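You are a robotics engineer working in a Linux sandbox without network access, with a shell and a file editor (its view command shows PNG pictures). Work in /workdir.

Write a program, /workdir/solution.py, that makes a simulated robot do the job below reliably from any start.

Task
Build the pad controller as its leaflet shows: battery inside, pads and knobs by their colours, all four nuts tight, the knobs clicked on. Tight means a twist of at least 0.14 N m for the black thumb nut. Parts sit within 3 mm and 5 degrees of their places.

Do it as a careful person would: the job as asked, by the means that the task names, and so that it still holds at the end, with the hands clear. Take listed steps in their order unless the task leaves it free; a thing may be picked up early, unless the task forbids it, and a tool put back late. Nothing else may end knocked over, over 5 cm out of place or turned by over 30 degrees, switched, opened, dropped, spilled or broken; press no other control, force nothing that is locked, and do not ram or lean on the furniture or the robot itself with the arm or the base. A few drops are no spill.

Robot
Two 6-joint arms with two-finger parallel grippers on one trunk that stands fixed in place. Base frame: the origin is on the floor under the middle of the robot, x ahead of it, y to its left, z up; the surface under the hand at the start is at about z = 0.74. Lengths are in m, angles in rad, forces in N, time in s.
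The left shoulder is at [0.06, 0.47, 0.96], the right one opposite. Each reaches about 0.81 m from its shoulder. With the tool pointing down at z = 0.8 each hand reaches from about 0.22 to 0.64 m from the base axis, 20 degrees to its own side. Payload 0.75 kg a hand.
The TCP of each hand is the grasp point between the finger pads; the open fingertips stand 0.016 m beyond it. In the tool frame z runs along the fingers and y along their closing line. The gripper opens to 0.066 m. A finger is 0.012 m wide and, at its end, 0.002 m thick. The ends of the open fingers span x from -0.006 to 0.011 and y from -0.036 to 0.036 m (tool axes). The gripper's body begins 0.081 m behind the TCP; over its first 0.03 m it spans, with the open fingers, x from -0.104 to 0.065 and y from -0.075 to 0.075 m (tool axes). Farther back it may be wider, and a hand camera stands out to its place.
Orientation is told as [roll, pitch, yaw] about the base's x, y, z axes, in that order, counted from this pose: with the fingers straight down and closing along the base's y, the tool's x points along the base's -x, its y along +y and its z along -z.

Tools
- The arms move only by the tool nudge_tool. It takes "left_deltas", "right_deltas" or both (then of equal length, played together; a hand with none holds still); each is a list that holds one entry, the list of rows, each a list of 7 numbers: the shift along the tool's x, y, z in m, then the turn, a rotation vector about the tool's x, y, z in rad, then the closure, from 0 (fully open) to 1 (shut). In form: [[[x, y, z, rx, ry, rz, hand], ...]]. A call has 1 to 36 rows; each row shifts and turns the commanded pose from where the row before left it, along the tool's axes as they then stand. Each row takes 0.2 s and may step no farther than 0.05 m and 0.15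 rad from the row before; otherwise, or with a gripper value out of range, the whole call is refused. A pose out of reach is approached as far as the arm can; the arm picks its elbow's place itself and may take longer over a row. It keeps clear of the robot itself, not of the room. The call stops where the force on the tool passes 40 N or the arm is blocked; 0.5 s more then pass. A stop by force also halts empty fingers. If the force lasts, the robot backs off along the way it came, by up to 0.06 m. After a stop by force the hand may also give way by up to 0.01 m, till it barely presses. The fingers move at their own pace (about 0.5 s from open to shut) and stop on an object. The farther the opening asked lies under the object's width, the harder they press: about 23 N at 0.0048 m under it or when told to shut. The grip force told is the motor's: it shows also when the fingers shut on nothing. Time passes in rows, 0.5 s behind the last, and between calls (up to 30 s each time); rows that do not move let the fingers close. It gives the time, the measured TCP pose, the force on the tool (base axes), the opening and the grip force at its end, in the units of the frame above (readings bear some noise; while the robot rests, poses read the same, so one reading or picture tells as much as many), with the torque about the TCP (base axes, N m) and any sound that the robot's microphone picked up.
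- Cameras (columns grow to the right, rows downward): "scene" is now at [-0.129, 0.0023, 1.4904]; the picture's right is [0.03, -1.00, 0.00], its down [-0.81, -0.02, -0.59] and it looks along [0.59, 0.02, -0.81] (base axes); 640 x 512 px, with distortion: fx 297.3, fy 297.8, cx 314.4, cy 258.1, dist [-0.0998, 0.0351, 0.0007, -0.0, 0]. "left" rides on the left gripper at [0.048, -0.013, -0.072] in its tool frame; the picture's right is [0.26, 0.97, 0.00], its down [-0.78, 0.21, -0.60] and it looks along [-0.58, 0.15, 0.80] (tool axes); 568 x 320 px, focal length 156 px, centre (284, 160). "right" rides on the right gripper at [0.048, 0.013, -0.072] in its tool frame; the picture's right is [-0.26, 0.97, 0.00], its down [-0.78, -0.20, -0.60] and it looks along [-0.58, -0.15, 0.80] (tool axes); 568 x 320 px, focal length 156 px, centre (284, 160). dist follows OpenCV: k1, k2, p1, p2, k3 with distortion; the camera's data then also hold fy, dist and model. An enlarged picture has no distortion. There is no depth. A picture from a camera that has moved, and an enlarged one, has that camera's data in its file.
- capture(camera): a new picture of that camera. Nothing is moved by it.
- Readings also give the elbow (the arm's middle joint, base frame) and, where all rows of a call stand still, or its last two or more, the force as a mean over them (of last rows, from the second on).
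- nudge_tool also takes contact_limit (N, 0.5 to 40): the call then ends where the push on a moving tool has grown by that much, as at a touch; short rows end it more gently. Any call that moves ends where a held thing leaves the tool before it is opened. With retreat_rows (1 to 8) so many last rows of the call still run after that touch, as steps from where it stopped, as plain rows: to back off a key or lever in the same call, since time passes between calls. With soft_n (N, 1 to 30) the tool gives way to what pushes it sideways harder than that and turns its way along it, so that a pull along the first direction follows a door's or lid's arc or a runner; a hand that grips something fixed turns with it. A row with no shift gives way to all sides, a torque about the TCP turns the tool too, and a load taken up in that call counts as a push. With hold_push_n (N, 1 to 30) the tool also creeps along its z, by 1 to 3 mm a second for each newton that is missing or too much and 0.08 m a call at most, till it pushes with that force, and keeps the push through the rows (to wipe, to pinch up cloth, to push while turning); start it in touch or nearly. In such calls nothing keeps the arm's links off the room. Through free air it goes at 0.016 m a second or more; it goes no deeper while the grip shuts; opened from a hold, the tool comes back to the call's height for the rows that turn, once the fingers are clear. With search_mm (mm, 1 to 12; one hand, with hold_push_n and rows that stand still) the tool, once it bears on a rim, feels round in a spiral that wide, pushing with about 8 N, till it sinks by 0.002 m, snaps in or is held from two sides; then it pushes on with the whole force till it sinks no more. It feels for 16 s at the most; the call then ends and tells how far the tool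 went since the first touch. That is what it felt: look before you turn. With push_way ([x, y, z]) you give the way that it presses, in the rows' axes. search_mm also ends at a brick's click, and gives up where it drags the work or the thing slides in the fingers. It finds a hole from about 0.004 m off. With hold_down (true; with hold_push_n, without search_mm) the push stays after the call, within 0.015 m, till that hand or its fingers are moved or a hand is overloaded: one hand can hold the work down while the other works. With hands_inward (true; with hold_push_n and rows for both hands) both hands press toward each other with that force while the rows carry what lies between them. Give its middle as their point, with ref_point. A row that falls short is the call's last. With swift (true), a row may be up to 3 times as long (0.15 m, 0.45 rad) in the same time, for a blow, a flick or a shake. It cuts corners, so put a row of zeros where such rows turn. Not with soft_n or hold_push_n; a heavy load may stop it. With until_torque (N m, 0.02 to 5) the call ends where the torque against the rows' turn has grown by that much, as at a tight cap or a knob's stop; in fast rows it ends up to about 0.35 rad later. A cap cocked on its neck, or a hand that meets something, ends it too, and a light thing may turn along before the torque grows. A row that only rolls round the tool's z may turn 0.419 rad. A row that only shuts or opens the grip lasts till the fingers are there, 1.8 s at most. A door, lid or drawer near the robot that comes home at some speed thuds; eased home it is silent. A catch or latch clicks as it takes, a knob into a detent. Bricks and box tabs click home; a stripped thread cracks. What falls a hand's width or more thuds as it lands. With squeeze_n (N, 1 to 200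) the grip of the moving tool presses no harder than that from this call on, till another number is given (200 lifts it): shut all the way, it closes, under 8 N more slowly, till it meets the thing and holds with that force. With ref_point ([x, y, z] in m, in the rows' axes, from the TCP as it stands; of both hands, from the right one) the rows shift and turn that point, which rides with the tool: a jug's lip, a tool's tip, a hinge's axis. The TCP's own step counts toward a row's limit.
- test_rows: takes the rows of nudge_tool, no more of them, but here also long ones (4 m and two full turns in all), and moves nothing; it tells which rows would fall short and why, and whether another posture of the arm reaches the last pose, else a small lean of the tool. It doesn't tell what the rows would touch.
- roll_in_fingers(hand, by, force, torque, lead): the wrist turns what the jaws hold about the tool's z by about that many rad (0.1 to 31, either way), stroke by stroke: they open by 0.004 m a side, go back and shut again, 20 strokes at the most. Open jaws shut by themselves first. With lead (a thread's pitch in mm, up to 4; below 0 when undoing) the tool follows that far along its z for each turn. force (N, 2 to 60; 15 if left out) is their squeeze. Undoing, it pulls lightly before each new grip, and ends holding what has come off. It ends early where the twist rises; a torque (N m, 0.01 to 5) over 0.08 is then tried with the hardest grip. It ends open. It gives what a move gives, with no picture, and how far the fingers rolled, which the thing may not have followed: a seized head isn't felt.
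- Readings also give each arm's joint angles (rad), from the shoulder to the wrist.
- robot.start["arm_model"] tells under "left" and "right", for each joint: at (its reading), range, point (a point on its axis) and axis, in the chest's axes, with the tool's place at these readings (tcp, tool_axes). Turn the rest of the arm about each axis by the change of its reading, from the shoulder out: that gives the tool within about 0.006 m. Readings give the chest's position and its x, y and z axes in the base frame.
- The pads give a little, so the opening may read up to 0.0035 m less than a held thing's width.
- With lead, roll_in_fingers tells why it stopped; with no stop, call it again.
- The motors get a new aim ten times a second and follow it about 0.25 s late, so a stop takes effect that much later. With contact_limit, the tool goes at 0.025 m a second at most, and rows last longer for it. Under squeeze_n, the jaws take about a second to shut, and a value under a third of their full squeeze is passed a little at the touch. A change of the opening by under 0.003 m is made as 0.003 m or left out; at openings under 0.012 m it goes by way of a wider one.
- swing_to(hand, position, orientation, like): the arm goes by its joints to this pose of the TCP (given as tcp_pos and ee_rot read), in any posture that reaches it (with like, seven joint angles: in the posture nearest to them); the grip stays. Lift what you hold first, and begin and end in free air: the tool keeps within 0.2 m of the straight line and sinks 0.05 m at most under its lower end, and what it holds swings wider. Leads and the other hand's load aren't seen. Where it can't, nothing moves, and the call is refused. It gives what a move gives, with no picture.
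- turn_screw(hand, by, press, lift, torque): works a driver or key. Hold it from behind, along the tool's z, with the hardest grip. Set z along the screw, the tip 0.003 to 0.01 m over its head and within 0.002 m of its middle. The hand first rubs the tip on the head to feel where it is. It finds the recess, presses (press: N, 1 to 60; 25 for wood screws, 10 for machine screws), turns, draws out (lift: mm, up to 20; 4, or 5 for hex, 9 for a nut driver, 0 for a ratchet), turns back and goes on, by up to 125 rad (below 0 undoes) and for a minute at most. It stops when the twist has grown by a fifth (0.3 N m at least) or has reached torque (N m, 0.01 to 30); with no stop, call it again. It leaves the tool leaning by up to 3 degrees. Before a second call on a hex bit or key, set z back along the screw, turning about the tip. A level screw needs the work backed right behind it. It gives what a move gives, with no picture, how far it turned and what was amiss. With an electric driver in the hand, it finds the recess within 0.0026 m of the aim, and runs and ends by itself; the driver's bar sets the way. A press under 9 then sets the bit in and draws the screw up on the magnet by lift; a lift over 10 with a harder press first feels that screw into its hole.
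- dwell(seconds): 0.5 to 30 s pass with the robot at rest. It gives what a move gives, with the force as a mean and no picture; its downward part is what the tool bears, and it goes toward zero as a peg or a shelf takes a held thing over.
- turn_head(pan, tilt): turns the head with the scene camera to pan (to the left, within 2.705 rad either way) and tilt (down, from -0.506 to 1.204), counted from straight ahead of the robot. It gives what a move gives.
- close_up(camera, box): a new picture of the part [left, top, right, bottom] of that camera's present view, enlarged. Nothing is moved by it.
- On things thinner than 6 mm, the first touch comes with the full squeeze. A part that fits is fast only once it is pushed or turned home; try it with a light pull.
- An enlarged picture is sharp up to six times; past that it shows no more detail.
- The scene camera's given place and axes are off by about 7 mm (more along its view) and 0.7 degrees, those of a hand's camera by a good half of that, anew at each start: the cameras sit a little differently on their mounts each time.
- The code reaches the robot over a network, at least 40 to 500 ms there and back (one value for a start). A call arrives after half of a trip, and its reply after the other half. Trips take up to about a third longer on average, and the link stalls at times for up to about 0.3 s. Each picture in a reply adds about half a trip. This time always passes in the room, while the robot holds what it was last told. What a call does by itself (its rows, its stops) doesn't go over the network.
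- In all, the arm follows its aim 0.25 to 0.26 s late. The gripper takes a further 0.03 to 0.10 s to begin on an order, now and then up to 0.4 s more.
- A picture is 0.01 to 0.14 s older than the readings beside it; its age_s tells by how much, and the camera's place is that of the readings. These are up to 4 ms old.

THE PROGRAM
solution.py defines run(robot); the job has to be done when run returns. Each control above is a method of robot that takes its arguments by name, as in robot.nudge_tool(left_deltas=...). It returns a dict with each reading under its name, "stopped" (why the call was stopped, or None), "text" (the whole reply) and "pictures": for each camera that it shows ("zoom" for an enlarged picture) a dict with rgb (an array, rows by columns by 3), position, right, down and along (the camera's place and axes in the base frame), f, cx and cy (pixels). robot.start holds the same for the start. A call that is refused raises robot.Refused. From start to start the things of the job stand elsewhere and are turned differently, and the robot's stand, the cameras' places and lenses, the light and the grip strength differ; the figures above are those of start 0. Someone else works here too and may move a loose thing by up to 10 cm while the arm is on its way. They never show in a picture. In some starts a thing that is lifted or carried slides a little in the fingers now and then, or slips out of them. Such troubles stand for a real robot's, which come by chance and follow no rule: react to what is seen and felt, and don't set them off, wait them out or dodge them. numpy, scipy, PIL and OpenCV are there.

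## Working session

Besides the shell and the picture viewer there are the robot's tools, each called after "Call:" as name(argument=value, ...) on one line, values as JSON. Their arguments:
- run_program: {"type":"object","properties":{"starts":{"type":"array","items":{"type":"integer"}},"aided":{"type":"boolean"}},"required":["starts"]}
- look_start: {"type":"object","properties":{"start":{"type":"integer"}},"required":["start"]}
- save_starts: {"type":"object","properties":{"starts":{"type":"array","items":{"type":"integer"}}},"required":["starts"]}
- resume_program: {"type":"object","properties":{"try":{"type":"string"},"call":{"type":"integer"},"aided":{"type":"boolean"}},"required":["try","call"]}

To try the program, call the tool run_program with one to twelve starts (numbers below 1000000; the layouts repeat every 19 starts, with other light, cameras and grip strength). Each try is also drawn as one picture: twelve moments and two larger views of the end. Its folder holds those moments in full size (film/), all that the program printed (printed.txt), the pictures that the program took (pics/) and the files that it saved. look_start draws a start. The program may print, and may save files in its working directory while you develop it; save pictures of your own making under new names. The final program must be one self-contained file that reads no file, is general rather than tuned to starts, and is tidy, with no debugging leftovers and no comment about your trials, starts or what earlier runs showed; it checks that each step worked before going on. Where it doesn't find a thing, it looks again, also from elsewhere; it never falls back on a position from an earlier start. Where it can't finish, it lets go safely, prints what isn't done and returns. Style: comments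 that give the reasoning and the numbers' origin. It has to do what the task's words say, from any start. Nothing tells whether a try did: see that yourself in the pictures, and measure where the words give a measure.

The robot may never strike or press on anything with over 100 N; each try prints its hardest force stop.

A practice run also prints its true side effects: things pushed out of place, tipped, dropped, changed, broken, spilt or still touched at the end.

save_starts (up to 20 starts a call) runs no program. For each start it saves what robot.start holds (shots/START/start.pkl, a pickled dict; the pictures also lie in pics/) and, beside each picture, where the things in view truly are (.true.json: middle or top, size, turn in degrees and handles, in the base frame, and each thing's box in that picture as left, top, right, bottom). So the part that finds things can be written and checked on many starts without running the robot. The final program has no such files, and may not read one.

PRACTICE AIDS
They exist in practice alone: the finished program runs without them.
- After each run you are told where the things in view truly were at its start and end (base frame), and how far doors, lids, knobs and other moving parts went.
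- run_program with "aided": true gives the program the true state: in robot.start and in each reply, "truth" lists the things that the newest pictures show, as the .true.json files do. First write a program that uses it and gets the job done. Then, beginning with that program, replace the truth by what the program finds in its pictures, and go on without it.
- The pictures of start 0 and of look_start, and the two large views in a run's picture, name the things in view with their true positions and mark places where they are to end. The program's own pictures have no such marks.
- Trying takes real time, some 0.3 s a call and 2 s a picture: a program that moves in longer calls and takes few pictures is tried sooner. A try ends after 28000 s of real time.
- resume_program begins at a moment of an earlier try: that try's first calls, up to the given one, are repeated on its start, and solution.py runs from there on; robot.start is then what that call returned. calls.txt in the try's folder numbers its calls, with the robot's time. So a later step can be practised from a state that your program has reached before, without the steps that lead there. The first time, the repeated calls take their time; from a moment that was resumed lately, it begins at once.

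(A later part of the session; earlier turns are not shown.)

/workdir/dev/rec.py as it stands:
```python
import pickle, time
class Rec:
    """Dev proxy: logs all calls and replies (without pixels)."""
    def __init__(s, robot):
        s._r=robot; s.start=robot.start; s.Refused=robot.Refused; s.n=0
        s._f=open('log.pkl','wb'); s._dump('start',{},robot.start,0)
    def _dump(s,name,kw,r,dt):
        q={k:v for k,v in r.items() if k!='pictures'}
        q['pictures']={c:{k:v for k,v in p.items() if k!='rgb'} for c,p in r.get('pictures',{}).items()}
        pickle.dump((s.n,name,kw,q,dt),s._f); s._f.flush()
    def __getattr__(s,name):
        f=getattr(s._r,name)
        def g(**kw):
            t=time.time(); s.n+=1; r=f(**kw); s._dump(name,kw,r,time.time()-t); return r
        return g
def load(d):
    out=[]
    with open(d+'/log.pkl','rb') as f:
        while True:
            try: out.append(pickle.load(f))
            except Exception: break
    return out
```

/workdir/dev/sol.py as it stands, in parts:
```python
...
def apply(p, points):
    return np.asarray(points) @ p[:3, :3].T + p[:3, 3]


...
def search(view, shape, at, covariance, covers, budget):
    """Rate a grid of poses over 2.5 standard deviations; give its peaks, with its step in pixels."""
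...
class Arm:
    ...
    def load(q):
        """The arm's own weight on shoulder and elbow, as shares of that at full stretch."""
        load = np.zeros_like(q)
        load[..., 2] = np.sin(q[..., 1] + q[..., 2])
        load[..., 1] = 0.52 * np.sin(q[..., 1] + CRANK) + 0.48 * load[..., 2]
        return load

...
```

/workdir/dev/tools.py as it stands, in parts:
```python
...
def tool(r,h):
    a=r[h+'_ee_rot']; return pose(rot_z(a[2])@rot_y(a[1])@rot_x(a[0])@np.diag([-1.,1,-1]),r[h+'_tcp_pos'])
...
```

```bash
cd /workdir; cat dev/tools.py | head -60; cat > /tmp/q.py <<'E'
import sys; sys.path.insert(0,'/workdir/dev')
from tools import *
L=load('runs/027_start14')
for n,name,kw,q,t in L:
    if 1<=n<=195 and q.get('truth') and (n<13 or n>150):
        print(n,name,[(np.round(np.array(x['centre'])*1e3).astype(int).tolist(),x['tilt']) for x in q['truth'] if x['name'].endswith('nut') or x['name'].endswith('case')])
    if 171<=n<=174: print(n,q['left_tcp_pos'],q['left_ee_rot'],[v for k,v in q.items() if 'out of reach' in k])
E
python /tmp/q.py; sed -n 160,176p runs/027_start14/trace.txt | cut -c1-200
```

```text
import sys,glob,json,os
os.environ['OPENBLAS_NUM_THREADS']='1'
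sys.path.insert(0,'/workdir/dev')
from sol import *
from rec import load
np.set_printoptions(precision=2,suppress=True,linewidth=200)
def campose(p): 
    U,_,V=np.linalg.svd(np.array([p['right'],p['down'],p['along']]).T); return pose(U@V,p['position'])
def pics(d):
    """list of (call no, name, kw, reply, picture dict with file)"""
    L=load(d); fs=sorted([f for f in glob.glob(d+'/pics/*.png') if not os.path.basename(f).startswith('000')],key=lambda f:int(os.path.basename(f).split('_')[0]))
    out=[]; last=L[0][3]
    for n,name,kw,r,dt in L[1:]:
        if 'left_joint angles' in r: last=r
        if name in('capture','close_up'):
            p=dict(list(r['pictures'].values())[0]); p['file']=fs[len(out)]; out.append((n,name,kw,{**last,**r},p))
    return out
def view(p,at=None): return View({**p,'rgb':cv2.imread(p['file'])[...,::-1]},np.eye(4) if at is None else at)
def draw(v,items,S=2,im=None,col=(0,0,255)):
    if im is None: im=cv2.resize(np.uint8((v.rgb[...,::-1]/255)**.7*255),None,fx=S,fy=S,interpolation=cv2.INTER_CUBIC)
    for sh,at,cov in items:
        o=Outline(v,sh,at,cov,2000)
        for p in o.pixels: cv2.circle(im,tuple(int(x) for x in np.round(((p+.5)*S-.5)*16)),12,col,-1,cv2.LINE_AA,4)
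    return im
def sheet(ims,cols,f='/tmp/a.png',w=None):
    if w: ims=[cv2.resize(i,(w,int(i.shape[0]*w/i.shape[1])),interpolation=cv2.INTER_AREA) for i in ims]
    h=max(i.shape[0] for i in ims); w=max(i.shape[1] for i in ims)
    W=np.zeros((h*((len(ims)+cols-1)//cols),w*cols,3),'u1')
    for k,i in enumerate(ims): W[h*(k//cols):h*(k//cols)+i.shape[0],w*(k%cols):w*(k%cols)+i.shape[1]]=i
    cv2.imwrite(f,W)
def tool(r,h):
    a=r[h+'_ee_rot']; return pose(rot_z(a[2])@rot_y(a[1])@rot_x(a[0])@np.diag([-1.,1,-1]),r[h+'_tcp_pos'])
U6=np.r_[[MM]*3,[DEG]*3]
def bundle(groups,names,D,widths=(4,3,2,1.5,1,1,.8),pri=2.0):
    """groups: list of dict(at, guess, cov, views=[(view, builder(D), covers)]); refines D[names] and at."""
    for w in widths:
        H=np.eye(len(names))/pri**2; g=np.zeros(len(names)); back=[]; cache={}
        for G in groups:
            A=[];B=[];r=[];W=[]
            for v,b,cov in G['views']:
                if b not in cache: cache[b]=[b(D)]+[b({**D,n:D[n]+1e-3}) for n in names]
                S=cache[b]; o=Outline(v,S[0],G['at'],cov,1500)
                if o.count<8: continue
                J=[]
                for s in S[1:]:
                    o2=Outline(v,s,G['at'],cov,1500)
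                    j=dot(o2.pixels-o.pixels,o.normals)/1e-3 if o2.count==o.count else np.zeros(o.count)
                    J.append(np.where(abs(j)<100,j,0))
                i,off,rat=o.candidates(v,int(2*w+2))
                vo=rat**2*np.exp(-.5*(off/w)**2); sh=vo/(np.bincount(i,vo,o.count)[i]+.15)*o.weights[i]
                A.append(np.einsum('ni,nij->nj',o.normals,o.flow)[i]);B.append(np.array(J).T[i]);r.append(off);W.append(sh/w**2)
            if not A: back.append(None); continue
            A,B,r,W=map(np.concatenate,(A,B,r,W)); P=np.linalg.inv(G['cov'])
            Haa=A.T@(A*W[:,None])+P; Hab=A.T@(B*W[:,None]); ga=A.T@(W*r)+P@twist_between(G['at'],G['guess'])
            H+=B.T@(B*W[:,None])-Hab.T@np.linalg.solve(Haa,Hab); g+=B.T@(W*r)-Hab.T@np.linalg.solve(Haa,ga); back.append((Haa,Hab,ga))
        d=np.linalg.solve(H,g)
        for n,x in zip(names,d): D[n]+=x
        for G,b in zip(groups,back):
            if b: G['at']=moved(G['at'],np.linalg.solve(b[0],b[2]-b[1]@d))
    print({n:(round(float(D[n]),2),round(float(s),2)) for n,s in zip(names,np.sqrt(np.diag(np.linalg.inv(H))))})
1 turn_head [([572, 12, 765], 0), ([459, -72, 747], 0), ([414, -91, 747], 0), ([380, -194, 747], 0), ([423, -339, 747], 0)]
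2 capture [([572, 12, 765], 0), ([459, -72, 747], 0), ([414, -91, 747], 0), ([380, -194, 747], 0), ([423, -339, 747], 0)]
3 nudge_tool [([572, 12, 765], 0), ([459, -72, 747], 0), ([414, -91, 747], 0), ([380, -194, 747], 0), ([423, -339, 747], 0)]
4 nudge_tool [([572, 12, 765], 0), ([459, -72, 747], 0), ([414, -91, 747], 0), ([380, -194, 747], 0), ([423, -339, 747], 0)]
5 close_up [([572, 12, 765], 0), ([459, -72, 747], 0), ([414, -91, 747], 0), ([380, -194, 747], 0), ([423, -339, 747], 0)]
6 close_up [([572, 12, 765], 0), ([459, -72, 747], 0), ([414, -91, 747], 0), ([380, -194, 747], 0), ([423, -339, 747], 0)]
7 close_up [([572, 12, 765], 0), ([459, -72, 747], 0), ([414, -91, 747], 0), ([380, -194, 747], 0), ([423, -339, 747], 0)]
8 close_up [([572, 12, 765], 0), ([459, -72, 747], 0), ([414, -91, 747], 0), ([380, -194, 747], 0), ([423, -339, 747], 0)]
9 close_up [([572, 12, 765], 0), ([459, -72, 747], 0), ([414, -91, 747], 0), ([380, -194, 747], 0), ([423, -339, 747], 0)]
10 close_up [([572, 12, 765], 0), ([459, -72, 747], 0), ([414, -91, 747], 0), ([380, -194, 747], 0), ([423, -339, 747], 0)]
11 close_up [([572, 12, 765], 0), ([459, -72, 747], 0), ([414, -91, 747], 0), ([380, -194, 747], 0), ([423, -339, 747], 0)]
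12 close_up [([572, 12, 765], 0), ([459, -72, 747], 0), ([414, -91, 747], 0), ([380, -194, 747], 0), ([423, -339, 747], 0)]
151 nudge_tool [([572, 12, 765], 0), ([459, -72, 747], 0), ([356, -294, 747], 0), ([380, -194, 747], 0), ([423, -339, 747], 0)]
152 nudge_tool [([572, 12, 765], 0), ([459, -72, 747], 0), ([356, -294, 747], 0), ([380, -194, 747], 0), ([423, -339, 747], 0)]
153 nudge_tool [([572, 12, 765], 0), ([459, -72, 747], 0), ([356, -294, 747], 0), ([380, -194, 747], 0), ([423, -339, 747], 0)]
154 nudge_tool [([572, 12, 765], 0), ([459, -72, 747], 0), ([356, -294, 747], 0), ([380, -194, 747], 0), ([423, -339, 747], 0)]
155 close_up [([572, 12, 765], 0), ([459, -72, 747], 0), ([356, -294, 747], 0), ([380, -194, 747], 0), ([423, -339, 747], 0)]
156 nudge_tool [([572, 12, 765], 0), ([459, -72, 747], 0), ([356, -294, 747], 0), ([380, -194, 747], 0), ([423, -339, 747], 0)]
157 close_up [([572, 12, 765], 0), ([459, -72, 747], 0), ([356, -294, 747], 0), ([380, -194, 747], 0), ([423, -339, 747], 0)]
158 nudge_tool [([572, 12, 765], 0), ([459, -72, 747], 0), ([356, -294, 747], 0), ([380, -194, 747], 0), ([423, -339, 747], 0)]
159 nudge_tool [([572, 12, 765], 0), ([459, -72, 747], 0), ([356, -294, 747], 0), ([380, -194, 747], 0), ([423, -339, 747], 0)]
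160 nudge_tool [([572, 12, 765], 0), ([459, -72, 747], 0), ([356, -294, 747], 0), ([380, -194, 747], 0), ([423, -339, 747], 0)]
161 nudge_tool [([572, 12, 765], 0), ([459, -72, 747], 0), ([356, -294, 747], 0), ([380, -194, 747], 0), ([423, -339, 747], 0)]
162 nudge_tool [([572, 12, 765], 0), ([459, -72, 747], 0), ([356, -294, 747], 0), ([380, -194, 747], 0), ([423, -339, 747], 0)]
163 nudge_tool [([572, 12, 765], 0), ([459, -72, 747], 0), ([356, -294, 747], 0), ([380, -194, 747], 0), ([423, -339, 747], 0)]
164 nudge_tool [([572, 12, 765], 0), ([459, -72, 747], 0), ([356, -294, 747], 0), ([380, -194, 747], 0), ([423, -339, 747], 0)]
165 nudge_tool [([572, 12, 765], 0), ([459, -72, 747], 0), ([356, -294, 747], 0), ([380, -194, 747], 0), ([423, -339, 747], 0)]
166 nudge_tool [([572, 12, 765], 0), ([459, -72, 747], 0), ([356, -294, 747], 0), ([380, -194, 747], 0), ([423, -339, 747], 0)]
167 nudge_tool [([571, 12, 765], 0), ([459, -72, 747], 0), ([356, -294, 747], 0), ([380, -194, 747], 0), ([423, -339, 747], 0)]
168 nudge_tool [([566, 15, 767], 1), ([459, -72, 747], 0), ([356, -294, 747], 0), ([380, -194, 747], 0), ([423, -339, 747], 0)]
169 nudge_tool [([566, 15, 773], 5), ([459, -72, 747], 0), ([356, -294, 747], 0), ([380, -194, 747], 0), ([423, -339, 747], 0)]
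170 close_up [([566, 15, 773], 5), ([459, -72, 747], 0), ([356, -294, 747], 0), ([380, -194, 747], 0), ([423, -339, 747], 0)]
171 nudge_tool [([341, -36, 780], 3), ([395, -82, 748], 3), ([356, -294, 747], 0), ([380, -194, 747], 0), ([423, -339, 747], 0)]
171 [0.3099, 0.0724, 0.796] [0.098, 0.456, -3.039] []
172 close_up [([341, -36, 780], 3), ([395, -83, 748], 3), ([356, -294, 747], 0), ([380, -194, 747], 0), ([423, -339, 747], 0)]
 152    210     fingers_to 24.80 = None gap 24.8 tool(378.0 120.1 19.6 y179.7 t0.3)  
 154    212     fingers_to 66.00 = None gap 65.9 tool(378.2 119.9 59.8 y179.7 t0.3)  
 155    212       fit#54 sight s0.93 L91 d[-0.9 -0.1 -0.4 -0.  -0.2  0. ]
 155    212     sight left purple knob(380.0 120.0 0.0 y180.0 t0.0) = None (381.0 120.1 -0.2 y-180.0 t0.0)   
 155    212 > pick case(579.6 2.8 -0.6 y-91.0 t0.0) move left c1.8 lean28 at[-98.6 -23.1  20.3] gy-90 ->(345.0 -40.0 0.0 y-90.0 t0.0)
 157    215     fit#55 sight s0.89 L845 d[-0.8  1.4 -0.6 -0.1  0.3 -0.1]
 157    215   sight left case(579.6 2.8 -0.6 y-91.0 t0.0) = None (581.0 3.5 -0.6 y-91.1 t0.3) true-est [-9.1  8.6 -0. ] y-90.0 t0  
 158    217   settle (548.8 102.6 54.5 y178.8 t27.9) 1.80 = 0.87   
 165    222   settle (548.8 102.6 36.5 y178.8 t27.9) 1.20 = 2.17  [7 calls] 
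 167    224   fingers_to 0 = None gap 2.7 tool(551.7 102.3 37.5 y178.7 t28.4)  
 170    226     fit#56 sight_load s0.92 L437 d[-2.4  2.4 -5.8  1.2  3.5  1. ]
 170    226   sight_load left = None held tip-in-part [-98.3 -20.4  25.8] up-in-tool [27.4  3.7] gap 3.4 true-est [-9.4  9.4  0. ] y-90.0 t5  
 170    226 > set_down left (345.0 -40.0 0.0 y-90.0 t0.0)
 172    229     fit#57 sight_load s0.45 L445 d[ 0.   0.3 -0.4 -2.2 -0.4  0.7]
 172    229     fit#57 sight_load s0.93 L521 d[-2.9  3.  -7.   0.   3.9  1.8]
 172    229   sight_load left = None held tip-in-part [-98.1 -20.4  26.4] up-in-tool [27.3  7.6] gap 4.2 true-est [-8.4  6.2  1.4] y-88.0 t3  
 173    230   !! nudge_tool None {'left hand out of reach, approached as far as the arm can': "row 2 (row 2: the arm would meet the robot's body; short by 0.012 m and 0.017 rad)"}Traceback (most recent call last):
  File "/tmp/q.py", line 7, in <module>
    if 171<=n<=174: print(n,q['left_tcp_pos'],q['left_ee_rot'],[v for k,v in q.items() if 'out of reach' in k])
                            ~^^^^^^^^^^^^^^^^
KeyError: 'left_tcp_pos'
```

```bash
cd /workdir; cat > /tmp/q.py <<'E'
import sys; sys.path.insert(0,'/workdir/dev')
from tools import *
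import pickle
hit=[];free=[]
for d in sorted(glob.glob('runs/0[12]*_start*')):
    if not os.path.exists(d+'/log.pkl'): continue
    try: L=load(d)
    except Exception: continue
    for n,name,kw,q,t in L:
        if name!='nudge_tool': continue
        for h in ('left','right'):
            if h+'_deltas' in kw:
                m=[v for k,v in q.items() if 'out of reach' in k]
                T=tool(q,h)
                if m and 'body' in m[0]: hit.append((d,n,h,T,m[0],len(kw[h+'_deltas'][0])))
                elif not m and T[0,3]<0.36: free.append(T)
pickle.dump((hit,free),open('/tmp/body.pkl','wb'))
last=None
for d,n,h,T,m,k in hit:
    if last and last[0]==d and n-last[1]<4: last=(d,n); continue
    last=(d,n)
    print(d[5:],n,h,T[:3,3]*1e3,'x',T[:3,0],'z',T[:3,2],m[-36:],m[:7],k)
print(len(free))
E
python /tmp/q.py; python - <<'E'
import json
print(json.load(open('/workdir/start0/pics/000_scene.json')))
E
```

```text
022_start1 117 left [274.  -65.7 762.3] x [ 0.84 -0.5   0.21] z [ 0.18 -0.1  -0.98]  body; short by 0.005 m and 0.0 rad) row 1 ( 1
027_start12 149 left [285.5  31.9 801.4] x [0.88 0.03 0.47] z [ 0.47 -0.17 -0.87]  body; short by 0.003 m and 0.0 rad) row 13  13
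027_start13 167 left [320.1 106.2 800.2] x [ 0.86 -0.    0.51] z [ 0.51 -0.04 -0.86]  body; short by 0.003 m and 0.0 rad) row 15  15
027_start14 173 left [309.8  70.2 795.2] x [0.89 0.09 0.44] z [ 0.45 -0.06 -0.89] ody; short by 0.012 m and 0.017 rad) row 2 ( 2
027_start14 1130 left [238.6  16.9 818.2] x [0.72 0.36 0.59] z [ 0.53  0.27 -0.81]  body; short by 0.009 m and 0.0 rad) row 1 ( 2
027_start14 1154 right [ 271.1 -161.1  817.7] x [ 0.73 -0.36  0.59] z [ 0.53 -0.26 -0.81]  body; short by 0.007 m and 0.0 rad) row 1 ( 2
027_start14 1197 right [ 262.5 -153.6  813.6] x [ 0.63 -0.54  0.56] z [ 0.38 -0.41 -0.83]  body; short by 0.009 m and 0.0 rad) row 1 ( 1
027_start16 204 left [306.2  39.8 801.5] x [0.86 0.05 0.5 ] z [ 0.5  -0.06 -0.86]  body; short by 0.006 m and 0.0 rad) row 14  14
027_start18 164 right [305.8 -94.7 801.4] x [ 0.87 -0.    0.49] z [ 0.49  0.06 -0.87]  body; short by 0.007 m and 0.0 rad) row 14  14
8554
{'position': [-0.129, 0.0023, 1.4904], 'right': [0.0295, -0.9996, 0.0], 'down': [-0.8081, -0.0239, -0.5886], 'along': [0.5884, 0.0174, -0.8084], 'f': 297.3, 'cx': 314.4, 'cy': 258.1, 'fy': 297.8, 'dist': [-0.0998, 0.0351, 0.0007, -0.0, 0], 'model': 'radial', 'age_s': 0.029}
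```

```bash
cd /workdir; cat > /tmp/q.py <<'E'
import sys; sys.path.insert(0,'/workdir/dev')
from tools import *
import pickle
hit,free=pickle.load(open('/tmp/body.pkl','rb'))
H=np.array([h[3] for h in hit]); F=np.array(free)
# candidate feature points in the tool frame; print their x,z at the hits
for name,pts in dict(corner=[[-.104,y,z] for y in(-.075,.075) for z in(-.081,-.111)],mid=[[-.104,0,-.081],[-.104,0,-.111]],motor=[[-.104,y,z] for y in(-.03,.03) for z in(-.081,-.111)],wrist=[[0,0,-.2]]).items():
    P=np.array([apply(T,pts) for T in H]); k=P[...,0].argmin(1); p=P[np.arange(len(P)),k]
    Q=np.array([apply(T,pts) for T in F]); k=Q[...,0].argmin(1); q=Q[np.arange(len(Q)),k]
    print(name,sorted({(int(a[0]*200)*5,int(a[2]*100)*10) for a in p})); o=np.argsort(q[:,0])[:200]; print('   free',sorted({(int(a[0]*200)*5,int(a[2]*100)*10) for a in q[o]})[:25])
E
python /tmp/q.py
```

```text
corner [(70, 840), (100, 840), (100, 850), (125, 840), (135, 860), (155, 830), (155, 840), (155, 850), (160, 830), (160, 840), (170, 840)]
   free [(65, 860), (70, 840), (70, 900), (100, 840), (100, 850), (100, 870), (100, 880), (100, 900), (105, 900), (125, 840), (125, 850), (125, 860), (125, 880), (130, 880), (130, 920), (135, 870), (135, 880), (135, 890), (140, 840), (140, 870), (140, 880), (140, 890), (140, 920), (140, 930), (145, 810)]
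mid [(100, 840), (105, 840), (135, 840), (140, 840), (140, 850), (150, 840), (160, 840), (165, 840), (170, 840)]
   free [(100, 840), (100, 870), (105, 900), (135, 840), (135, 870), (135, 900), (140, 850), (145, 900), (145, 910), (150, 840), (150, 870), (150, 880), (155, 840), (155, 850), (155, 880), (155, 890), (155, 900), (160, 840), (160, 870), (160, 880), (160, 890), (160, 900), (160, 920), (165, 840), (165, 850)]
motor [(90, 840), (120, 840), (130, 840), (135, 850), (140, 850), (150, 840), (155, 840), (160, 840), (165, 840), (170, 840)]
   free [(85, 870), (90, 840), (90, 900), (120, 840), (120, 870), (120, 900), (130, 840), (130, 850), (130, 870), (135, 900), (140, 850), (140, 860), (145, 900), (150, 840), (150, 850), (150, 860), (150, 880), (155, 840), (155, 850), (155, 880), (155, 890), (155, 900), (155, 920), (160, 840), (160, 850)]
wrist [(130, 970), (165, 970), (185, 970), (190, 970), (205, 970), (215, 970), (220, 970), (235, 950)]
   free [(125, 1000), (130, 970), (130, 1040), (160, 1000), (165, 970), (165, 1030), (180, 1000), (185, 970), (185, 980), (185, 1030), (190, 970), (190, 980), (190, 1030), (200, 970), (200, 980), (200, 1030), (205, 970), (205, 1000), (205, 1010), (210, 1020), (210, 1040), (215, 970), (215, 980), (215, 1020), (220, 970)]
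```

View /workdir/start0/pics/000_scene.png

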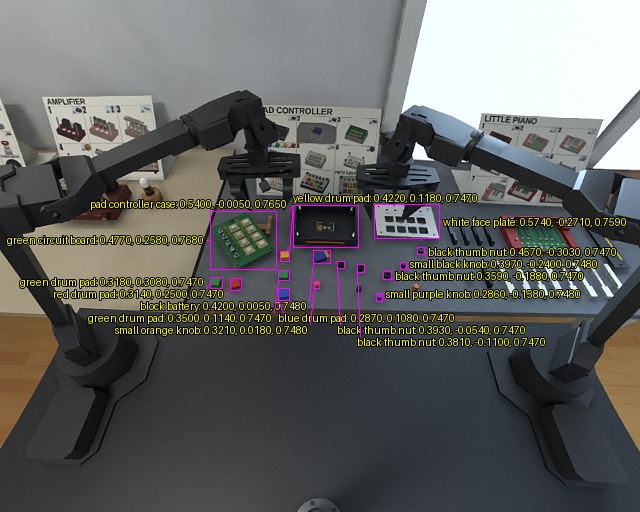

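```bash
cd /workdir; T=runs/027_start12/trace.txt; grep "survey  =" $T | sed 's/ t0.[0-9]//g; s/ -\?0\.[0-9] y/ y/g' | awk '{n=$1; s=""; while (match($0,/(case|orange knob)\([^)]*\)/)) {s=s" "substr($0,RSTART,RLENGTH); $0=substr($0,RSTART+RLENGTH)}; print n,s}' | head -12; grep -n -A28 "> pick case" $T | grep -v -E "inspect|fingers_to|find_large|by_way|survey" | cut -c1-200 | head -30; grep -B22 "TROUBLE sight the case" $T | head -24 | grep -v fingers_to| cut -c1-200
```

```text
12  case(556.8 3.7 y-90.6) orange knob(305.8 -211.0 y0.0) orange knob(435.4 -24.6 y0.0)
170  case(346.1 -40.2 y-84.2) orange knob(305.7 -211.1 y0.0) orange knob(435.4 -24.6 y0.0)
209  case(346.0 -40.3 y-84.2) orange knob(305.7 -211.1 y0.0) orange knob(435.4 -24.6 y0.0)
254  case(345.7 -41.0 1.9 y-84.2) orange knob(305.7 -211.1 y0.0) orange knob(435.4 -24.6 y0.0)
487  case(343.5 -40.4 5.6 y-84.3) orange knob(305.7 -211.1 y0.0) orange knob(435.4 -24.6 y0.0)
524  case(346.1 -39.5 2.3 y-84.2) orange knob(305.7 -211.1 y-0.0) orange knob(435.4 -24.6 y0.0)
598  case(348.3 -25.3 2.5 y-96.9) orange knob(305.7 -211.1 y-0.0) orange knob(435.4 -24.6 y0.0)
1077  case(353.7 -25.7 2.0 y-95.8) orange knob(305.7 -211.1 y-0.0) orange knob(435.4 -24.6 y0.0)
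1087  case(353.4 -25.8 2.2 y-95.8) orange knob(305.7 -211.1 y-0.0)
1120  case(353.7 -25.7 1.9 y-95.8) orange knob(305.7 -211.1 y-0.0)
1158  case(353.7 -25.7 1.9 y-95.8) orange knob(305.7 -211.0 y-0.0)
1193  case(353.7 -25.7 1.9 y-95.8) orange knob(305.7 -211.1 y-0.0)
150: 133    231 > pick case(556.8 3.7 -0.2 y-90.6 t0.1) move left c1.7 lean28 at[-98.6 -23.1  20.3] gy-90 ->(335.0 -40.0 0.0 y-90.0 t0.0)
151- 135    239     fit#45 sight s0.87 L780 d[ 1.2 -1.3  3.3 -0.5  0.1 -0.1]
152- 135    239   sight left case(556.8 3.7 -0.2 y-90.6 t0.1) = None (555.5 2.5 3.2 y-90.6 t0.2) true-est [-3.5 -4.5 -3.8] y-90.0 t0  
153- 136    241   settle (522.5 101.5 58.0 y179.3 t27.8) 1.80 = 1.41   
154- 143    249   settle (522.5 101.5 40.0 y179.3 t27.8) 1.20 = 2.04  [7 calls] 
156- 148    255     fit#46 sight_load s0.89 L476 d[-2.9  2.7 -7.3  1.4  4.3  1.1]
157- 148    255   sight_load left = None held tip-in-part [-98.3 -20.6  25.9] up-in-tool [27.3  4.7] gap 3.5 true-est [-3.7 -4.6 -2.8] y-90.0 t6  
158- 148    255 > set_down left (335.0 -40.0 0.0 y-90.0 t0.0)
159- 149    259   !! nudge_tool None {'left hand out of reach, approached as far as the arm can': "row 13 (row 13: the arm would meet the robot's body; short by 0.003 m and 0.0 rad)"}
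160- 150    259     fit#47 sight_load s0.27 L499 d[-0.2  1.5 -1.4 -1.8  0.1  1.9]
161- 150    259     fit#47 sight_load s0.89 L644 d[ -5.    4.3 -11.2  -0.    6.4   2.6]
162- 150    259   sight_load left = None held tip-in-part [-97.9 -20.6  26.5] up-in-tool [27.1 11.1] gap 4.5 true-est [-3.5 -6.  -3.1] y-87.0 t6  
163- 151    261   !! nudge_tool None {'left hand out of reach, approached as far as the arm can': "row 2 (row 2: the arm would meet the robot's body; short by 0.011 m and 0.052 rad)"}
164- 152    262   !! nudge_tool None {'left hand out of reach, approached as far as the arm can': "row 1 (row 1: the arm would meet the robot's body; short by 0.022 m and 0.035 rad)"}
165- 153    263   !! nudge_tool None {'left hand out of reach, approached as far as the arm can': "row 1 (row 1: the arm would meet the robot's body; short by 0.012 m and 0.017 rad)"}
166- 154    265   !! nudge_tool None {'left hand out of reach, approached as far as the arm can': "row 1 (row 1: the arm would meet the robot's body; short by 0.007 m and 0.017 rad)"}
167- 155    266   !! nudge_tool None {'left hand out of reach, approached as far as the arm can': "row 1 (row 1: the arm would meet the robot's body; short by 0.009 m and 0.017 rad)"}
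168- 156    267   !! nudge_tool None {'left hand out of reach, approached as far as the arm can': "row 1 (row 1: the arm would meet the robot's body; short by 0.009 m and 0.017 rad)"}
169- 157    268   !! nudge_tool None {'left hand out of reach, approached as far as the arm can': "row 1 (row 1: the arm would meet the robot's body; short by 0.008 m and 0.017 rad)"}
170- 157    268   settle (303.6 61.0 42.5 y178.8 t29.7) 2.00 = 11.47  [7 calls] 
171- 158    269   lower left (303.6 61.0 38.5 y178.8 t29.7) = 24.76 F[ 1.8 -8.9  1.3] tool(304.0 53.1 63.3 y-177.2 t30.0)  
174- 163    275     fit#48 sight s0.85 L1112 d[ 0.6 10.5  3.2 -0.1  0.1  5.8]
175- 163    275   sight left case(335.0 -40.0 0.0 y-90.0 t0.0) = None (345.5 -40.6 3.1 y-84.2 t0.1) true-est [-3.5 -5.3 -3.7] y-84.0 t0  
176- 163    275 > look_round 
 566    882     roll 5600.00 = None Tz 0.00 gap 19.5 tool(278.2 40.2 66.5 y-92.2 t0.3)  
 569    888     roll -5593.51 = None Tz -0.02 gap 28.5 tool(278.5 40.3 66.5 y-131.9 t0.5)  
 570    888       fit#157 sight s0.75 L551 d[-0.2 -0.2  1.9  0.   0.  -0.1]
 570    888     sight right case(345.3 -39.3 1.8 y-84.3 t0.1) = None (345.1 -39.1 1.9 y-84.4 t0.1) true-est [-3.1 -6.8 -2.5] y-84.0 t0  
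 571    888       fit#158 gauge s0.91 L107 d[-0.   0.2 -0.7  1.4  0.5  0. ]
 571    888     gauge right slot nut [-86. -58.] nut(279.1 40.2 46.7 y-84.3 t0.6) = 5.17  [2 calls] 
 573    892     settle (279.0 40.7 66.0 y-131.7 t0.0) 0.90 = 0.49  [2 calls] 
 576    898     roll 5600.00 = None Tz 0.00 gap 19.5 tool(278.4 42.2 63.7 y-91.7 t0.4)  
 579    904     roll -5582.90 = None Tz -0.02 gap 28.5 tool(278.2 42.7 64.3 y-132.3 t0.6)  
 580    904       fit#159 sight s0.77 L548 d[-0.6 -0.5  2.   0.2  0.2 -0.7]
 580    904     sight right case(345.1 -39.1 1.9 y-84.4 t0.1) = None (344.5 -38.6 1.9 y-85.0 t0.2) true-est [-2.4 -6.3 -2.5] y-85.0 t0  
 581    904       fit#160 gauge s0.89 L106 d[ 0.1  0.  -0.9  1.1  0.2  0. ]
 581    904     gauge right slot nut [-86. -58.] nut(279.0 40.7 46.0 y-84.4 t0.5) = 4.30  [2 calls] 
 582    907     settle (279.1 41.8 65.2 y-131.7 t0.0) 0.90 = 0.55   
 585    914     roll 5600.00 = None Tz 0.01 gap 18.9 tool(276.0 47.0 65.2 y-91.4 t0.9)  
 588    920     roll -5586.50 = None Tz 0.01 gap 27.8 tool(273.2 48.0 66.8 y-131.2 t0.8)  
 589    920       fit#161 sight s0.21 L605 d[-9.2  3.1 -1.1  0.  -0.2 -1.3]
 589    920     TROUBLE sight the case is not where it was
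```

```bash
cd /workdir; for s in 3 4 8 10 11 12 13 14 15 16 17 18; do echo "== $s"; awk '/> pick case/{p=1} /look_round|let_go/{p=0} p' runs/027_start$s/trace.txt | grep -E "> pick case|sight_load (left|right)|lower|TROUBLE|!! nudge_tool stop|sight (left|right) case" | grep -v -E "knob|pad|nut|battery" | sed -E 's/sight_load (left|right) = None held//; s/true-est \[[^]]*\]//; s/tool\(.*//; s/ +/ /g; s/lower (left|right) \([^)]*\)/lower/; s/sight (left|right) case//' | cut -c1-150 | awk '/> pick/{c=0} {c++} c!=2 && c<=6'; done
```

```text
== 3
 208 326 > pick case(618.2 132.2 -1.3 y-96.2 t0.1) move left c4.9 lean-20 at[-98.6 -23.6 19.7] gy90 ->(425.0 185.0 0.0 y180.0 t0.0)
 219 344 tip-in-part [-98. -23.5 20.1] up-in-tool [-19.9 -7.8] gap 4.0 y-94.0 t8 
 221 351 tip-in-part [-98. -23.6 20.4] up-in-tool [-20.3 -8.6] gap 4.2 y-179.0 t3 
 225 356 lower = -1.33 F[-2.4 1.1 1. ] 
 230 361 (425.0 185.0 0.0 y180.0 t0.0) = None (425.6 184.6 -1.1 y-179.6 t0.1) y-180.0 t0 
 230 361 > pick case(425.6 184.6 -1.1 y-179.6 t0.1) move left c0.5 lean-10 at[98.6 -0.7 18.9] gy-90 ->(380.0 -60.0 0.0 y90.0 t0.0)
 241 382 tip-in-part [98.2 -1.6 21.3] up-in-tool [-10.3 -8.1] gap 4.0 y-179.0 t8 
 243 388 tip-in-part [97.9 -1.2 21.6] up-in-tool [-10.3 -10.1] gap 4.2 y90.0 t3 
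 247 393 lower = -1.34 F[ 1.3 -0.4 1. ] 
 252 398 (380.0 -60.0 0.0 y90.0 t0.0) = None (381.6 -61.0 -0.1 y90.2 t0.1) y90.0 t0 
== 4
 185 272 > pick case(640.2 -109.6 -0.5 y-90.2 t0.0) move right c8.7 lean28 at[ 98.6 -23.1 20.3] gy-90 ->(500.0 -90.0 0.0 y-30.0 t0.0)
 200 288 tip-in-part [ 98.3 -20.3 25.4] up-in-tool [27.1 -2.7] gap 2.9 y-88.0 t4 
 203 302 tip-in-part [ 98. -20.3 26.2] up-in-tool [27.4 -7. ] gap 3.9 y-32.0 t6 
 208 307 lower = 0.32 F[-2.1 -0.9 -1.2] 
 213 312 (500.0 -90.0 0.0 y-30.0 t0.0) = None (501.3 -88.8 -0.5 y-30.2 t0.1) y-30.0 t0 
 213 312 > pick case(501.3 -88.8 -0.5 y-30.2 t0.1) move right c3.0 lean36 at[-47.6 -70.6 20.9] gy180 ->(430.0 -10.0 0.0 y90.0 t0.0)
 229 337 tip-in-part [-42.2 -70.5 28.3] up-in-tool [35.7 -1.8] gap 2.9 y-29.0 t5 
 232 351 tip-in-part [-42.1 -70.4 28.4] up-in-tool [35.9 -2.2] gap 2.9 y91.0 t2 
 236 355 lower = -0.31 F[-3.6 -2.2 1. ] 
 241 359 (430.0 -10.0 0.0 y90.0 t0.0) = None (429.0 -10.8 -0.6 y89.9 t0.2) y90.0 t0 
== 8
 203 272 > pick case(619.6 -58.9 0.3 y-74.5 t0.1) move right c4.9 lean28 at[ 98.6 -23.1 20.3] gy-90 ->(425.0 -390.0 0.0 y90.0 t0.0)
 219 290 tip-in-part [ 98.3 -20.6 26.4] up-in-tool [27.8 -3.8] gap 3.3 y-75.0 t5 
 220 291 !! nudge_tool stopped in row 5 (right hand): the arm was blocked; the commanded pose is now the measured one {}
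 220 291 TROUBLE set_down the right arm stopped in row 5 (right hand): the arm was blocked
== 10
 161 208 > pick case(542.4 4.2 -0.7 y-89.8 t0.1) move left c1.6 lean20 at[-98.6 -23.6 19.7] gy-90 ->(345.0 -20.0 0.0 y-90.0 t0.0)
 172 225 tip-in-part [-97.9 -22.9 20.4] up-in-tool [19.7 8.2] gap 4.2 y-89.0 t8 
 174 229 tip-in-part [-97.9 -22.8 20.8] up-in-tool [19.6 10.1] gap 4.5 y-90.0 t2 
 178 232 lower = 0.85 F[-0.2 0.6 0.1] 
 183 237 (345.0 -20.0 0.0 y-90.0 t0.0) = None (345.5 -19.4 0.5 y-90.2 t0.1) y-90.0 t0 
== 11
 184 303 > pick case(571.2 -36.2 -0.6 y2.0 t0.1) move right c1.7 lean20 at[-48.6 -70.6 19.7] gy180 ->(345.0 30.0 0.0 y90.0 t0.0)
 193 315 tip-in-part [-47.8 -70.5 20.6] up-in-tool [19.9 -1.4] gap 2.7 y2.0 t2 
 196 329 tip-in-part [-47.8 -70.6 20.7] up-in-tool [19.9 -1.6] gap 2.7 y90.0 t1 
 200 335 lower = -0.63 F[-1.6 -2. -0.5] 
 205 340 (345.0 30.0 0.0 y90.0 t0.0) = None (346.3 30.6 -1.0 y89.9 t0.0) y90.0 t0 
== 12
 133 231 > pick case(556.8 3.7 -0.2 y-90.6 t0.1) move left c1.7 lean28 at[-98.6 -23.1 20.3] gy-90 ->(335.0 -40.0 0.0 y-90.0 t0.0)
 148 255 tip-in-part [-98.3 -20.6 25.9] up-in-tool [27.3 4.7] gap 3.5 y-90.0 t6 
 150 259 tip-in-part [-97.9 -20.6 26.5] up-in-tool [27.1 11.1] gap 4.5 y-87.0 t6 
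 158 269 lower = 24.76 F[ 1.8 -8.9 1.3] 
 163 275 (335.0 -40.0 0.0 y-90.0 t0.0) = None (345.5 -40.6 3.1 y-84.2 t0.1) y-84.0 t0 
== 13
 149 218 > pick case(582.2 27.8 0.0 y89.9 t0.1) move left c2.0 lean28 at[98.6 23.1 20.3] gy90 ->(345.0 10.0 0.0 y90.0 t0.0)
 166 246 tip-in-part [98.5 21.2 26.1] up-in-tool [28.1 2.4] gap 3.1 y90.0 t4 
 168 250 tip-in-part [98.4 21. 26.1] up-in-tool [28. 3.3] gap 3.1 y89.0 t2 
 176 258 lower = 18.25 F[ 0.2 -0.6 2.8] 
 181 262 (345.0 10.0 0.0 y90.0 t0.0) = None (346.6 8.2 -1.5 y89.7 t0.1) y90.0 t0 
== 14
 155 212 > pick case(579.6 2.8 -0.6 y-91.0 t0.0) move left c1.8 lean28 at[-98.6 -23.1 20.3] gy-90 ->(345.0 -40.0 0.0 y-90.0 t0.0)
 170 226 tip-in-part [-98.3 -20.4 25.8] up-in-tool [27.4 3.7] gap 3.4 y-90.0 t5 
 172 229 tip-in-part [-98.1 -20.4 26.4] up-in-tool [27.3 7.6] gap 4.2 y-88.0 t3 
 180 236 lower = 18.78 F[ 2.8 -6.2 2.6] 
 185 240 (345.0 -40.0 0.0 y-90.0 t0.0) = None (353.6 -43.1 5.3 y-87.8 t0.6) y-87.0 t7 
== 15
 143 201 > pick case(491.1 9.6 -0.3 y2.5 t0.1) move right c1.6 lean20 at[-48.6 -70.6 19.7] gy180 ->(370.0 -20.0 0.0 y100.0 t0.0)
 153 219 tip-in-part [-49.7 -70.6 20.3] up-in-tool [20.5 -1. ] gap 2.7 y2.0 t2 
 156 232 tip-in-part [-49.8 -70.5 20.4] up-in-tool [20.3 -1.4] gap 2.7 y100.0 t2 
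 162 237 lower = -0.33 F[-2.6 -3.7 4.9] 
 167 242 (370.0 -20.0 0.0 y100.0 t0.0) = None (370.5 -20.1 -1.3 y99.9 t0.1) y100.0 t0 
== 16
 188 243 > pick case(587.4 42.2 -0.7 y-78.5 t0.1) move left c1.9 lean28 at[-98.6 -23.1 20.3] gy-90 ->(340.0 -40.0 0.0 y-90.0 t0.0)
 203 261 tip-in-part [-98.6 -20.4 25.5] up-in-tool [27.6 2.2] gap 2.7 y-79.0 t4 
 205 265 tip-in-part [-98.5 -20.5 25.6] up-in-tool [27.5 3.4] gap 3.1 y-90.0 t2 
 213 271 lower = 19.28 F[ 1.3 -5.2 -0.5] 
 218 276 (340.0 -40.0 0.0 y-90.0 t0.0) = None (339.9 -43.1 -1.4 y-88.7 t0.2) y-89.0 t0 
== 17
 120 166 > pick case(558.6 82.9 -1.8 y13.8 t0.2) move left c0.9 lean20 at[-23.6 70.6 19.7] gy180 ->(365.0 0.0 0.0 y0.0 t0.0)
 129 179 tip-in-part [-23.1 70.7 19.9] up-in-tool [19.9 1.4] gap 2.7 y13.0 t2 
 131 182 tip-in-part [-23.1 70.7 19.9] up-in-tool [19.9 1.6] gap 2.7 y-1.0 t1 
 136 186 lower = 3.14 F[-2.9 4.7 6. ] 
 141 190 (365.0 0.0 0.0 y0.0 t0.0) = None (364.2 -2.3 3.2 y-0.5 t0.3) y-1.0 t0 
== 18
 146 235 > pick case(558.9 -20.2 -0.2 y-87.7 t0.1) move right c1.7 lean28 at[ 98.6 -23.1 20.3] gy-90 ->(335.0 0.0 0.0 y-90.0 t0.0)
 163 266 tip-in-part [ 98.2 -20.9 26.2] up-in-tool [27.5 -3.3] gap 3.1 y-87.0 t4 
 165 270 tip-in-part [ 98.1 -20.8 26.3] up-in-tool [27.4 -5.7] gap 3.5 y-90.0 t3 
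 173 278 lower = 19.28 F[ 0.7 0.3 -1. ] 
 178 284 (335.0 0.0 0.0 y-90.0 t0.0) = None (331.9 -2.7 0.2 y-90.0 t0.2) y-90.0 t0 
```

```bash
cd /workdir; cat > /tmp/q.py <<'E'
import re,glob,numpy as np
for d in sorted(glob.glob('runs/027_start*'),key=lambda d:int(d.split('start')[1])):
    out=[];last=None
    for l in open(d+'/trace.txt'):
        if '> run_down' in l: out.append('| '+l.split()[4][0]); last=None
        m=re.search(r'roll (\d{4})\.\d+ = None Tz (\S+) gap (\S+)',l)
        if m and float(m[3])<19.25: out.append('g'+m[3])
        m=re.search(r'sight \w+ case\((\S+) (\S+) \S+ y(\S+) .*None \((\S+) (\S+) \S+ y(\S+)',l)
        if m and out: cur=np.array([float(x) for x in m.groups()])
        if 'gauge' in l and 'slot nut' in l:
            dd=np.hypot(*(cur[3:5]-cur[:2]))+abs((cur[5]-cur[2]+180)%360-180)*1.8; out.append(f'{dd:.0f}')
    print(d[-7:],' '.join(out))
E
python /tmp/q.py
```

```text
_start3 | r 2 1 2 0 0 2 1 1 | l 1 0 1 1 1 1 1 2 | l 1 1 0 1 1 1 0 2 | r 1 1 1 1 1 1 0 1
_start4 | r 1 0 g19.2 1 1 1 g19.2 1 0 1 | l 0 g19.2 0 1 0 g19.2 1 1 1 2 | l 0 1 1 g19.2 2 1 1 g19.2 1 1 1 | r 1 g19.2 1 0 1 1 1 g19.2 0 1 2
_start8 | r 1 0 0 g19.2 3 g19.2 1 1 1 1 | r 0 1 g19.2 0 0 0 g19.2 0 0 1 | r 1 g19.2 1 1 3 g19.2 1 g19.2 1 0 1 | r 1 1 g19.2 1 1 1 g19.2 1 0 0
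start10 | r 1 2 1 0 0 0 0 2 | r 1 1 1 0 1 2 1 1 | r 0 1 0 0 0 1 1 1 3 | l 0 1 0 1 1 1 0 2 1 0
start11 | r 2 g19.2 1 1 1 g19.2 0 0 1 1 | l 1 1 0 g19.2 1 1 2 2 1 | l 1 g19.2 2 1 1 1 1 1 2 | r 0 2 g19.2 1 1 0 1 1 1
start12 | r 1 1 0 2 g18.9 | l 1 1 1 2 | r 1 0 1 1 1 2 1 1 | r 0 1 0 1 1 g19.2 1 1 1 | r 1 1 | l 1 1 1 1 0 1 1 2
start13 | r 1 1 1 1 2 1 1 1 | l 1 0 0 0 1 0 1 1 | l 1 0 1 1 1 1 1 3 | r 1 0 1 0 0 1 1 2
start14 | r 1 4 4 5 11 | l 3 2 2 3 4 | r 1 1 6 2 1 4 5 2 | r 1 2 1 1 2 2 2 1 1
start15 | r 1 1 g19.2 1 1 0 g19.2 0 1 1 | r 2 1 1 g19.2 1 g19.2 1 1 1 1 | l 0 1 g19.2 1 1 1 g19.2 1 0 2 | r 1 g19.2 1 1 0 g19.2 1 0 1 2
start16 | r 1 1 g19.2 0 3 1 g19.2 1 g19.2 3 2 | r 1 1 1 g19.2 1 1 1 g19.2 0 1 | r 1 g19.2 1 0 g19.2 0 1 1 g19.2 1 1 | l 1 g19.2 1 0 0 g19.2 1 g19.2 1 1 1
start17 | r 0 2 1 0 1 1 1 2 | l 0 7 2 1 1 1 1 2 | r 1 1 1 1 1 1 1 1 | r 0 1 1 0 1 1 2 1
start18 | l 1 0 g19.1 0 1 1 g19.1 0 0 1 | r 1 g19.1 1 1 1 g19.1 0 1 1 g19.1 1 | r 1 1 g19.1 0 0 1 g19.1 1 1 2 | l 1 g19.1 0 1 1 g19.1 1 g19.1 2 0 g19.1 1
```

```bash
cd /workdir; T=runs/027_start8/trace.txt; grep -n -E "TROUBLE|STEP 0|!! nudge_tool stop" $T | cut -c1-150; awk '$1>=203 && $1<=300' $T | grep -v -E "inspect|fingers_to|find_large|fit#|survey" | cut -c1-190 | head -70
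```

```text
66:  60     90 STEP 0 slot battery [0. 0.]
111: 109    160     TROUBLE sight the battery is not where it was
124: 119    169 STEP 0 slot battery [0. 0.]
217: 220    291   !! nudge_tool stopped in row 5 (right hand): the arm was blocked; the commanded pose is now the measured one {}
218: 220    291   TROUBLE set_down the right arm stopped in row 5 (right hand): the arm was blocked
225: 223    295     TROUBLE set_down the case sits so in the fingers that its place is out of reach
228: 225    298     !! nudge_tool stopped in row 4 (right hand): the arm was blocked; the commanded pose is now the measured one {}
229: 225    298     TROUBLE set_down the right arm stopped in row 4 (right hand): the arm was blocked
251: 245    320 STEP 0 slot battery [0. 0.]
1339:1455   1623   TROUBLE mount the black knob doesn't go in
1427:1552   1734   TROUBLE mount the purple knob doesn't go in
 203    272     sight right purple knob(360.0 -140.0 0.0 y90.0 t0.0) = None (359.4 -140.4 -0.2 y90.0 t0.0)   
 203    272 > pick case(619.6 -58.9 0.3 y-74.5 t0.1) move right c4.9 lean28 at[ 98.6 -23.1  20.3] gy-90 ->(425.0 -390.0 0.0 y90.0 t0.0)
 205    278   sight right case(619.6 -58.9 0.3 y-74.5 t0.1) = None (620.2 -58.9 -0.2 y-74.6 t0.1) true-est [-5.2 -9.1 -0.4] y-75.0 t0  
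 207    280   settle (613.5 -163.1 54.3 y-164.6 t28.0) 1.80 = 1.61  [2 calls] 
 214    286   settle (613.5 -163.1 36.3 y-164.6 t28.0) 1.20 = 1.61  [7 calls] 
 219    290   sight_load right = None held tip-in-part [ 98.3 -20.6  26.4] up-in-tool [27.8 -3.8] gap 3.3 true-est [-5.4 -9.2  0.6] y-75.0 t5  
 219    290 > set_down right (425.0 -390.0 0.0 y90.0 t0.0)
 220    291   !! nudge_tool stopped in row 5 (right hand): the arm was blocked; the commanded pose is now the measured one {}
 220    291   TROUBLE set_down the right arm stopped in row 5 (right hand): the arm was blocked
 220    291 > let_go 
 221    293   > set_down right (620.2 -58.9 -0.2 y-74.6 t0.1)
 223    295     sight_load right = None held tip-in-part [ 98.  -20.3  26.2] up-in-tool [27.6 -8.1] gap 4.1 true-est [-5.2 -9.4 -0.4] y-77.0 t5  
 223    295     TROUBLE set_down the case sits so in the fingers that its place is out of reach
 223    295 > let_go 
 224    296   > set_down right (450.0 -390.0 0.0 y90.0 t0.0)
 225    298     !! nudge_tool stopped in row 4 (right hand): the arm was blocked; the commanded pose is now the measured one {}
 225    298     TROUBLE set_down the right arm stopped in row 4 (right hand): the arm was blocked
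 225    298 > let_go 
 226    299   > set_down right (450.0 -390.0 0.0 y90.0 t0.0)
 229    309     sight_load right = None held tip-in-part [ 97.8 -20.5  26.4] up-in-tool [ 26.3 -10.9] gap 4.4 true-est [-8.7 -7.   0.2] y88.0 t5  
 230    310     settle (481.1 -289.1 42.7 y1.2 t28.8) 2.00 = 1.65   
 233    312     lower right (481.1 -289.1 38.7 y1.2 t28.8) = -1.41 F[-8.5 -2.8  1.6] tool(481.0 -290.4 37.3 y1.2 t29.3) [3 calls] 
 238    317     sight right case(450.0 -390.0 0.0 y90.0 t0.0) = None (450.9 -390.4 -1.0 y90.6 t0.4) true-est [-8.8 -7.5  0.4] y90.0 t0  
 238    317   > look_round 
 245    320 STEP 0 slot battery [0. 0.]
 245    320 next_move battery(522.7 -159.4 -0.0 y89.6 t0.0) (450.7 -390.8 6.8 y90.4 t0.1) True = move right c0.6 lean0 at[0. 0. 6.] gy180 ->(450.7 -390.8 6.8 y90.4 t0.1) True   
 245    320 > pick battery(522.7 -159.4 -0.0 y89.6 t0.0) move right c0.6 lean0 at[0. 0. 6.] gy180 ->(450.7 -390.8 6.8 y90.4 t0.1)
 247    329   sight right battery(522.7 -159.4 -0.0 y89.6 t0.0) = None (522.4 -157.9 0.3 y90.3 t0.0) true-est [-6.4 -9.1 -0.8] y90.0 t0  
 249    331   settle (522.5 -161.9 38.3 y-89.7 t0.0) 1.80 = 0.69  [2 calls] 
 250    332   settle (522.5 -161.9 26.3 y-89.7 t0.0) 1.20 = 0.65   
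 254    335   sight_load right = None held tip-in-part [ 0.7 -0.   7.1] up-in-tool [0.3 0.1] gap 25.2 true-est [-6.5 -8.8  0.2] y90.0 t1  
 254    335 > mount right slot battery [0. 0.] (0.0 0.0 -732.9 y0.0 t0.0)
 256    338   sight right case(450.7 -390.8 -0.3 y90.4 t0.1) = None (451.1 -390.5 -1.0 y90.4 t0.2) true-est [-9.1 -7.6  0.4] y90.0 t0  
 257    338   sight_load right = None held tip-in-part [0.7 0.  7.1] up-in-tool [0.4 0.1] gap 25.2 true-est [-9.8 -7.6  0.3] y90.0 t0  
 262    343   settle (451.1 -393.8 41.2 y-89.7 t0.2) 0.90 arr(4, 3) = 0.77  [5 calls] 
 262    343   > seat right (451.1 -393.8 29.2 y-89.7 t0.2) 1.30
 268    347     lower right (451.1 -393.8 29.2 y-89.7 t0.2) = 0.61 F[-1.7 -0.7  7. ] tool(452.0 -394.0 29.8 y-89.8 t0.3) [6 calls] 
 273    352   sight right case(451.1 -390.5 -1.0 y90.4 t0.2) = None (451.0 -390.5 -1.1 y90.7 t0.2) true-est [-9.  -7.6  0.5] y90.0 t0  
 274    352   is_seated right battery(452.1 -390.6 6.7 y90.2 t0.1) (451.0 -390.5 6.0 y90.7 t0.2) = True (451.7 -390.7 6.2 y90.6 t0.3) true-est [-9.7 -7.3  1.3] y90.0 t0  
 274    352 > look_round 
 282    357 STEP 1 slot board [0. 0.]
 282    357 by_way_of board(517.3 280.4 12.5 y176.5 t9.3) (450.5 -390.8 27.7 y90.3 t0.2) True = move left c2.6 lean-10 at[-0.7 45.   3.5] gy180 ->(375.0 -15.0 0.0 y90.0 t0.0)   
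 282    357 next_move board(517.3 280.4 12.5 y176.5 t9.3) (450.5 -390.8 27.7 y90.3 t0.2) True = move left c2.6 lean-10 at[-0.7 45.   3.5] gy180 ->(375.0 -15.0 0.0 y90.0 t0.0) False   
 282    357 > make_room . (450.5 -390.8 -0.3 y90.3 t0.2)
 282    357   by_way_of nut(413.6 -136.1 -0.0 y-0.0 t0.0) (509.1 -476.4 38.6 y90.3 t0.2) False . = move right c0.6 lean0 at[-4.  0.  5.] gy0 ->(520.0 -180.0 0.0 y30.0 t0.0)   
 282    357   > pick nut(413.6 -136.1 -0.0 y-0.0 t0.0) move right c0.6 lean0 at[-4.  0.  5.] gy0 ->(520.0 -180.0 0.0 y30.0 t0.0)
 284    364     sight right nut(413.6 -136.1 -0.0 y30.0 t0.0) = None (412.8 -136.5 0.6 y30.0 t0.0) true-est [-4.8 -6.5 -1.1] y99.0 t0  
 285    366     settle (412.8 -136.5 37.6 y30.0 t0.0) 1.80 = 1.76   
 286    367     settle (412.8 -136.5 25.6 y30.0 t0.0) 1.20 = 0.98   
 290    369     sight_load right = None held tip-in-part [-4.4  0.   3.7] up-in-tool [ 0.3 -0.2] gap 19.2 true-est [-5.1 -6.5  0.2] y99.0 t1  
 290    369   > set_down right (520.0 -180.0 0.0 y30.0 t0.0)
 292    372     sight_load right = None held tip-in-part [-4.4  0.   3.7] up-in-tool [ 0.1 -0.2] gap 19.2 true-est [-5.6 -7.1 -1. ] y99.0 t1  
 294    374     settle (519.6 -180.1 23.7 y29.9 t0.2) 2.00 = 0.99  [2 calls] 
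 296    375     lower right (519.6 -180.1 19.7 y29.9 t0.2) = 2.27 F[1.8 1.5 2.4] tool(521.3 -179.7 22.0 y29.8 t0.5) [2 calls] 
```

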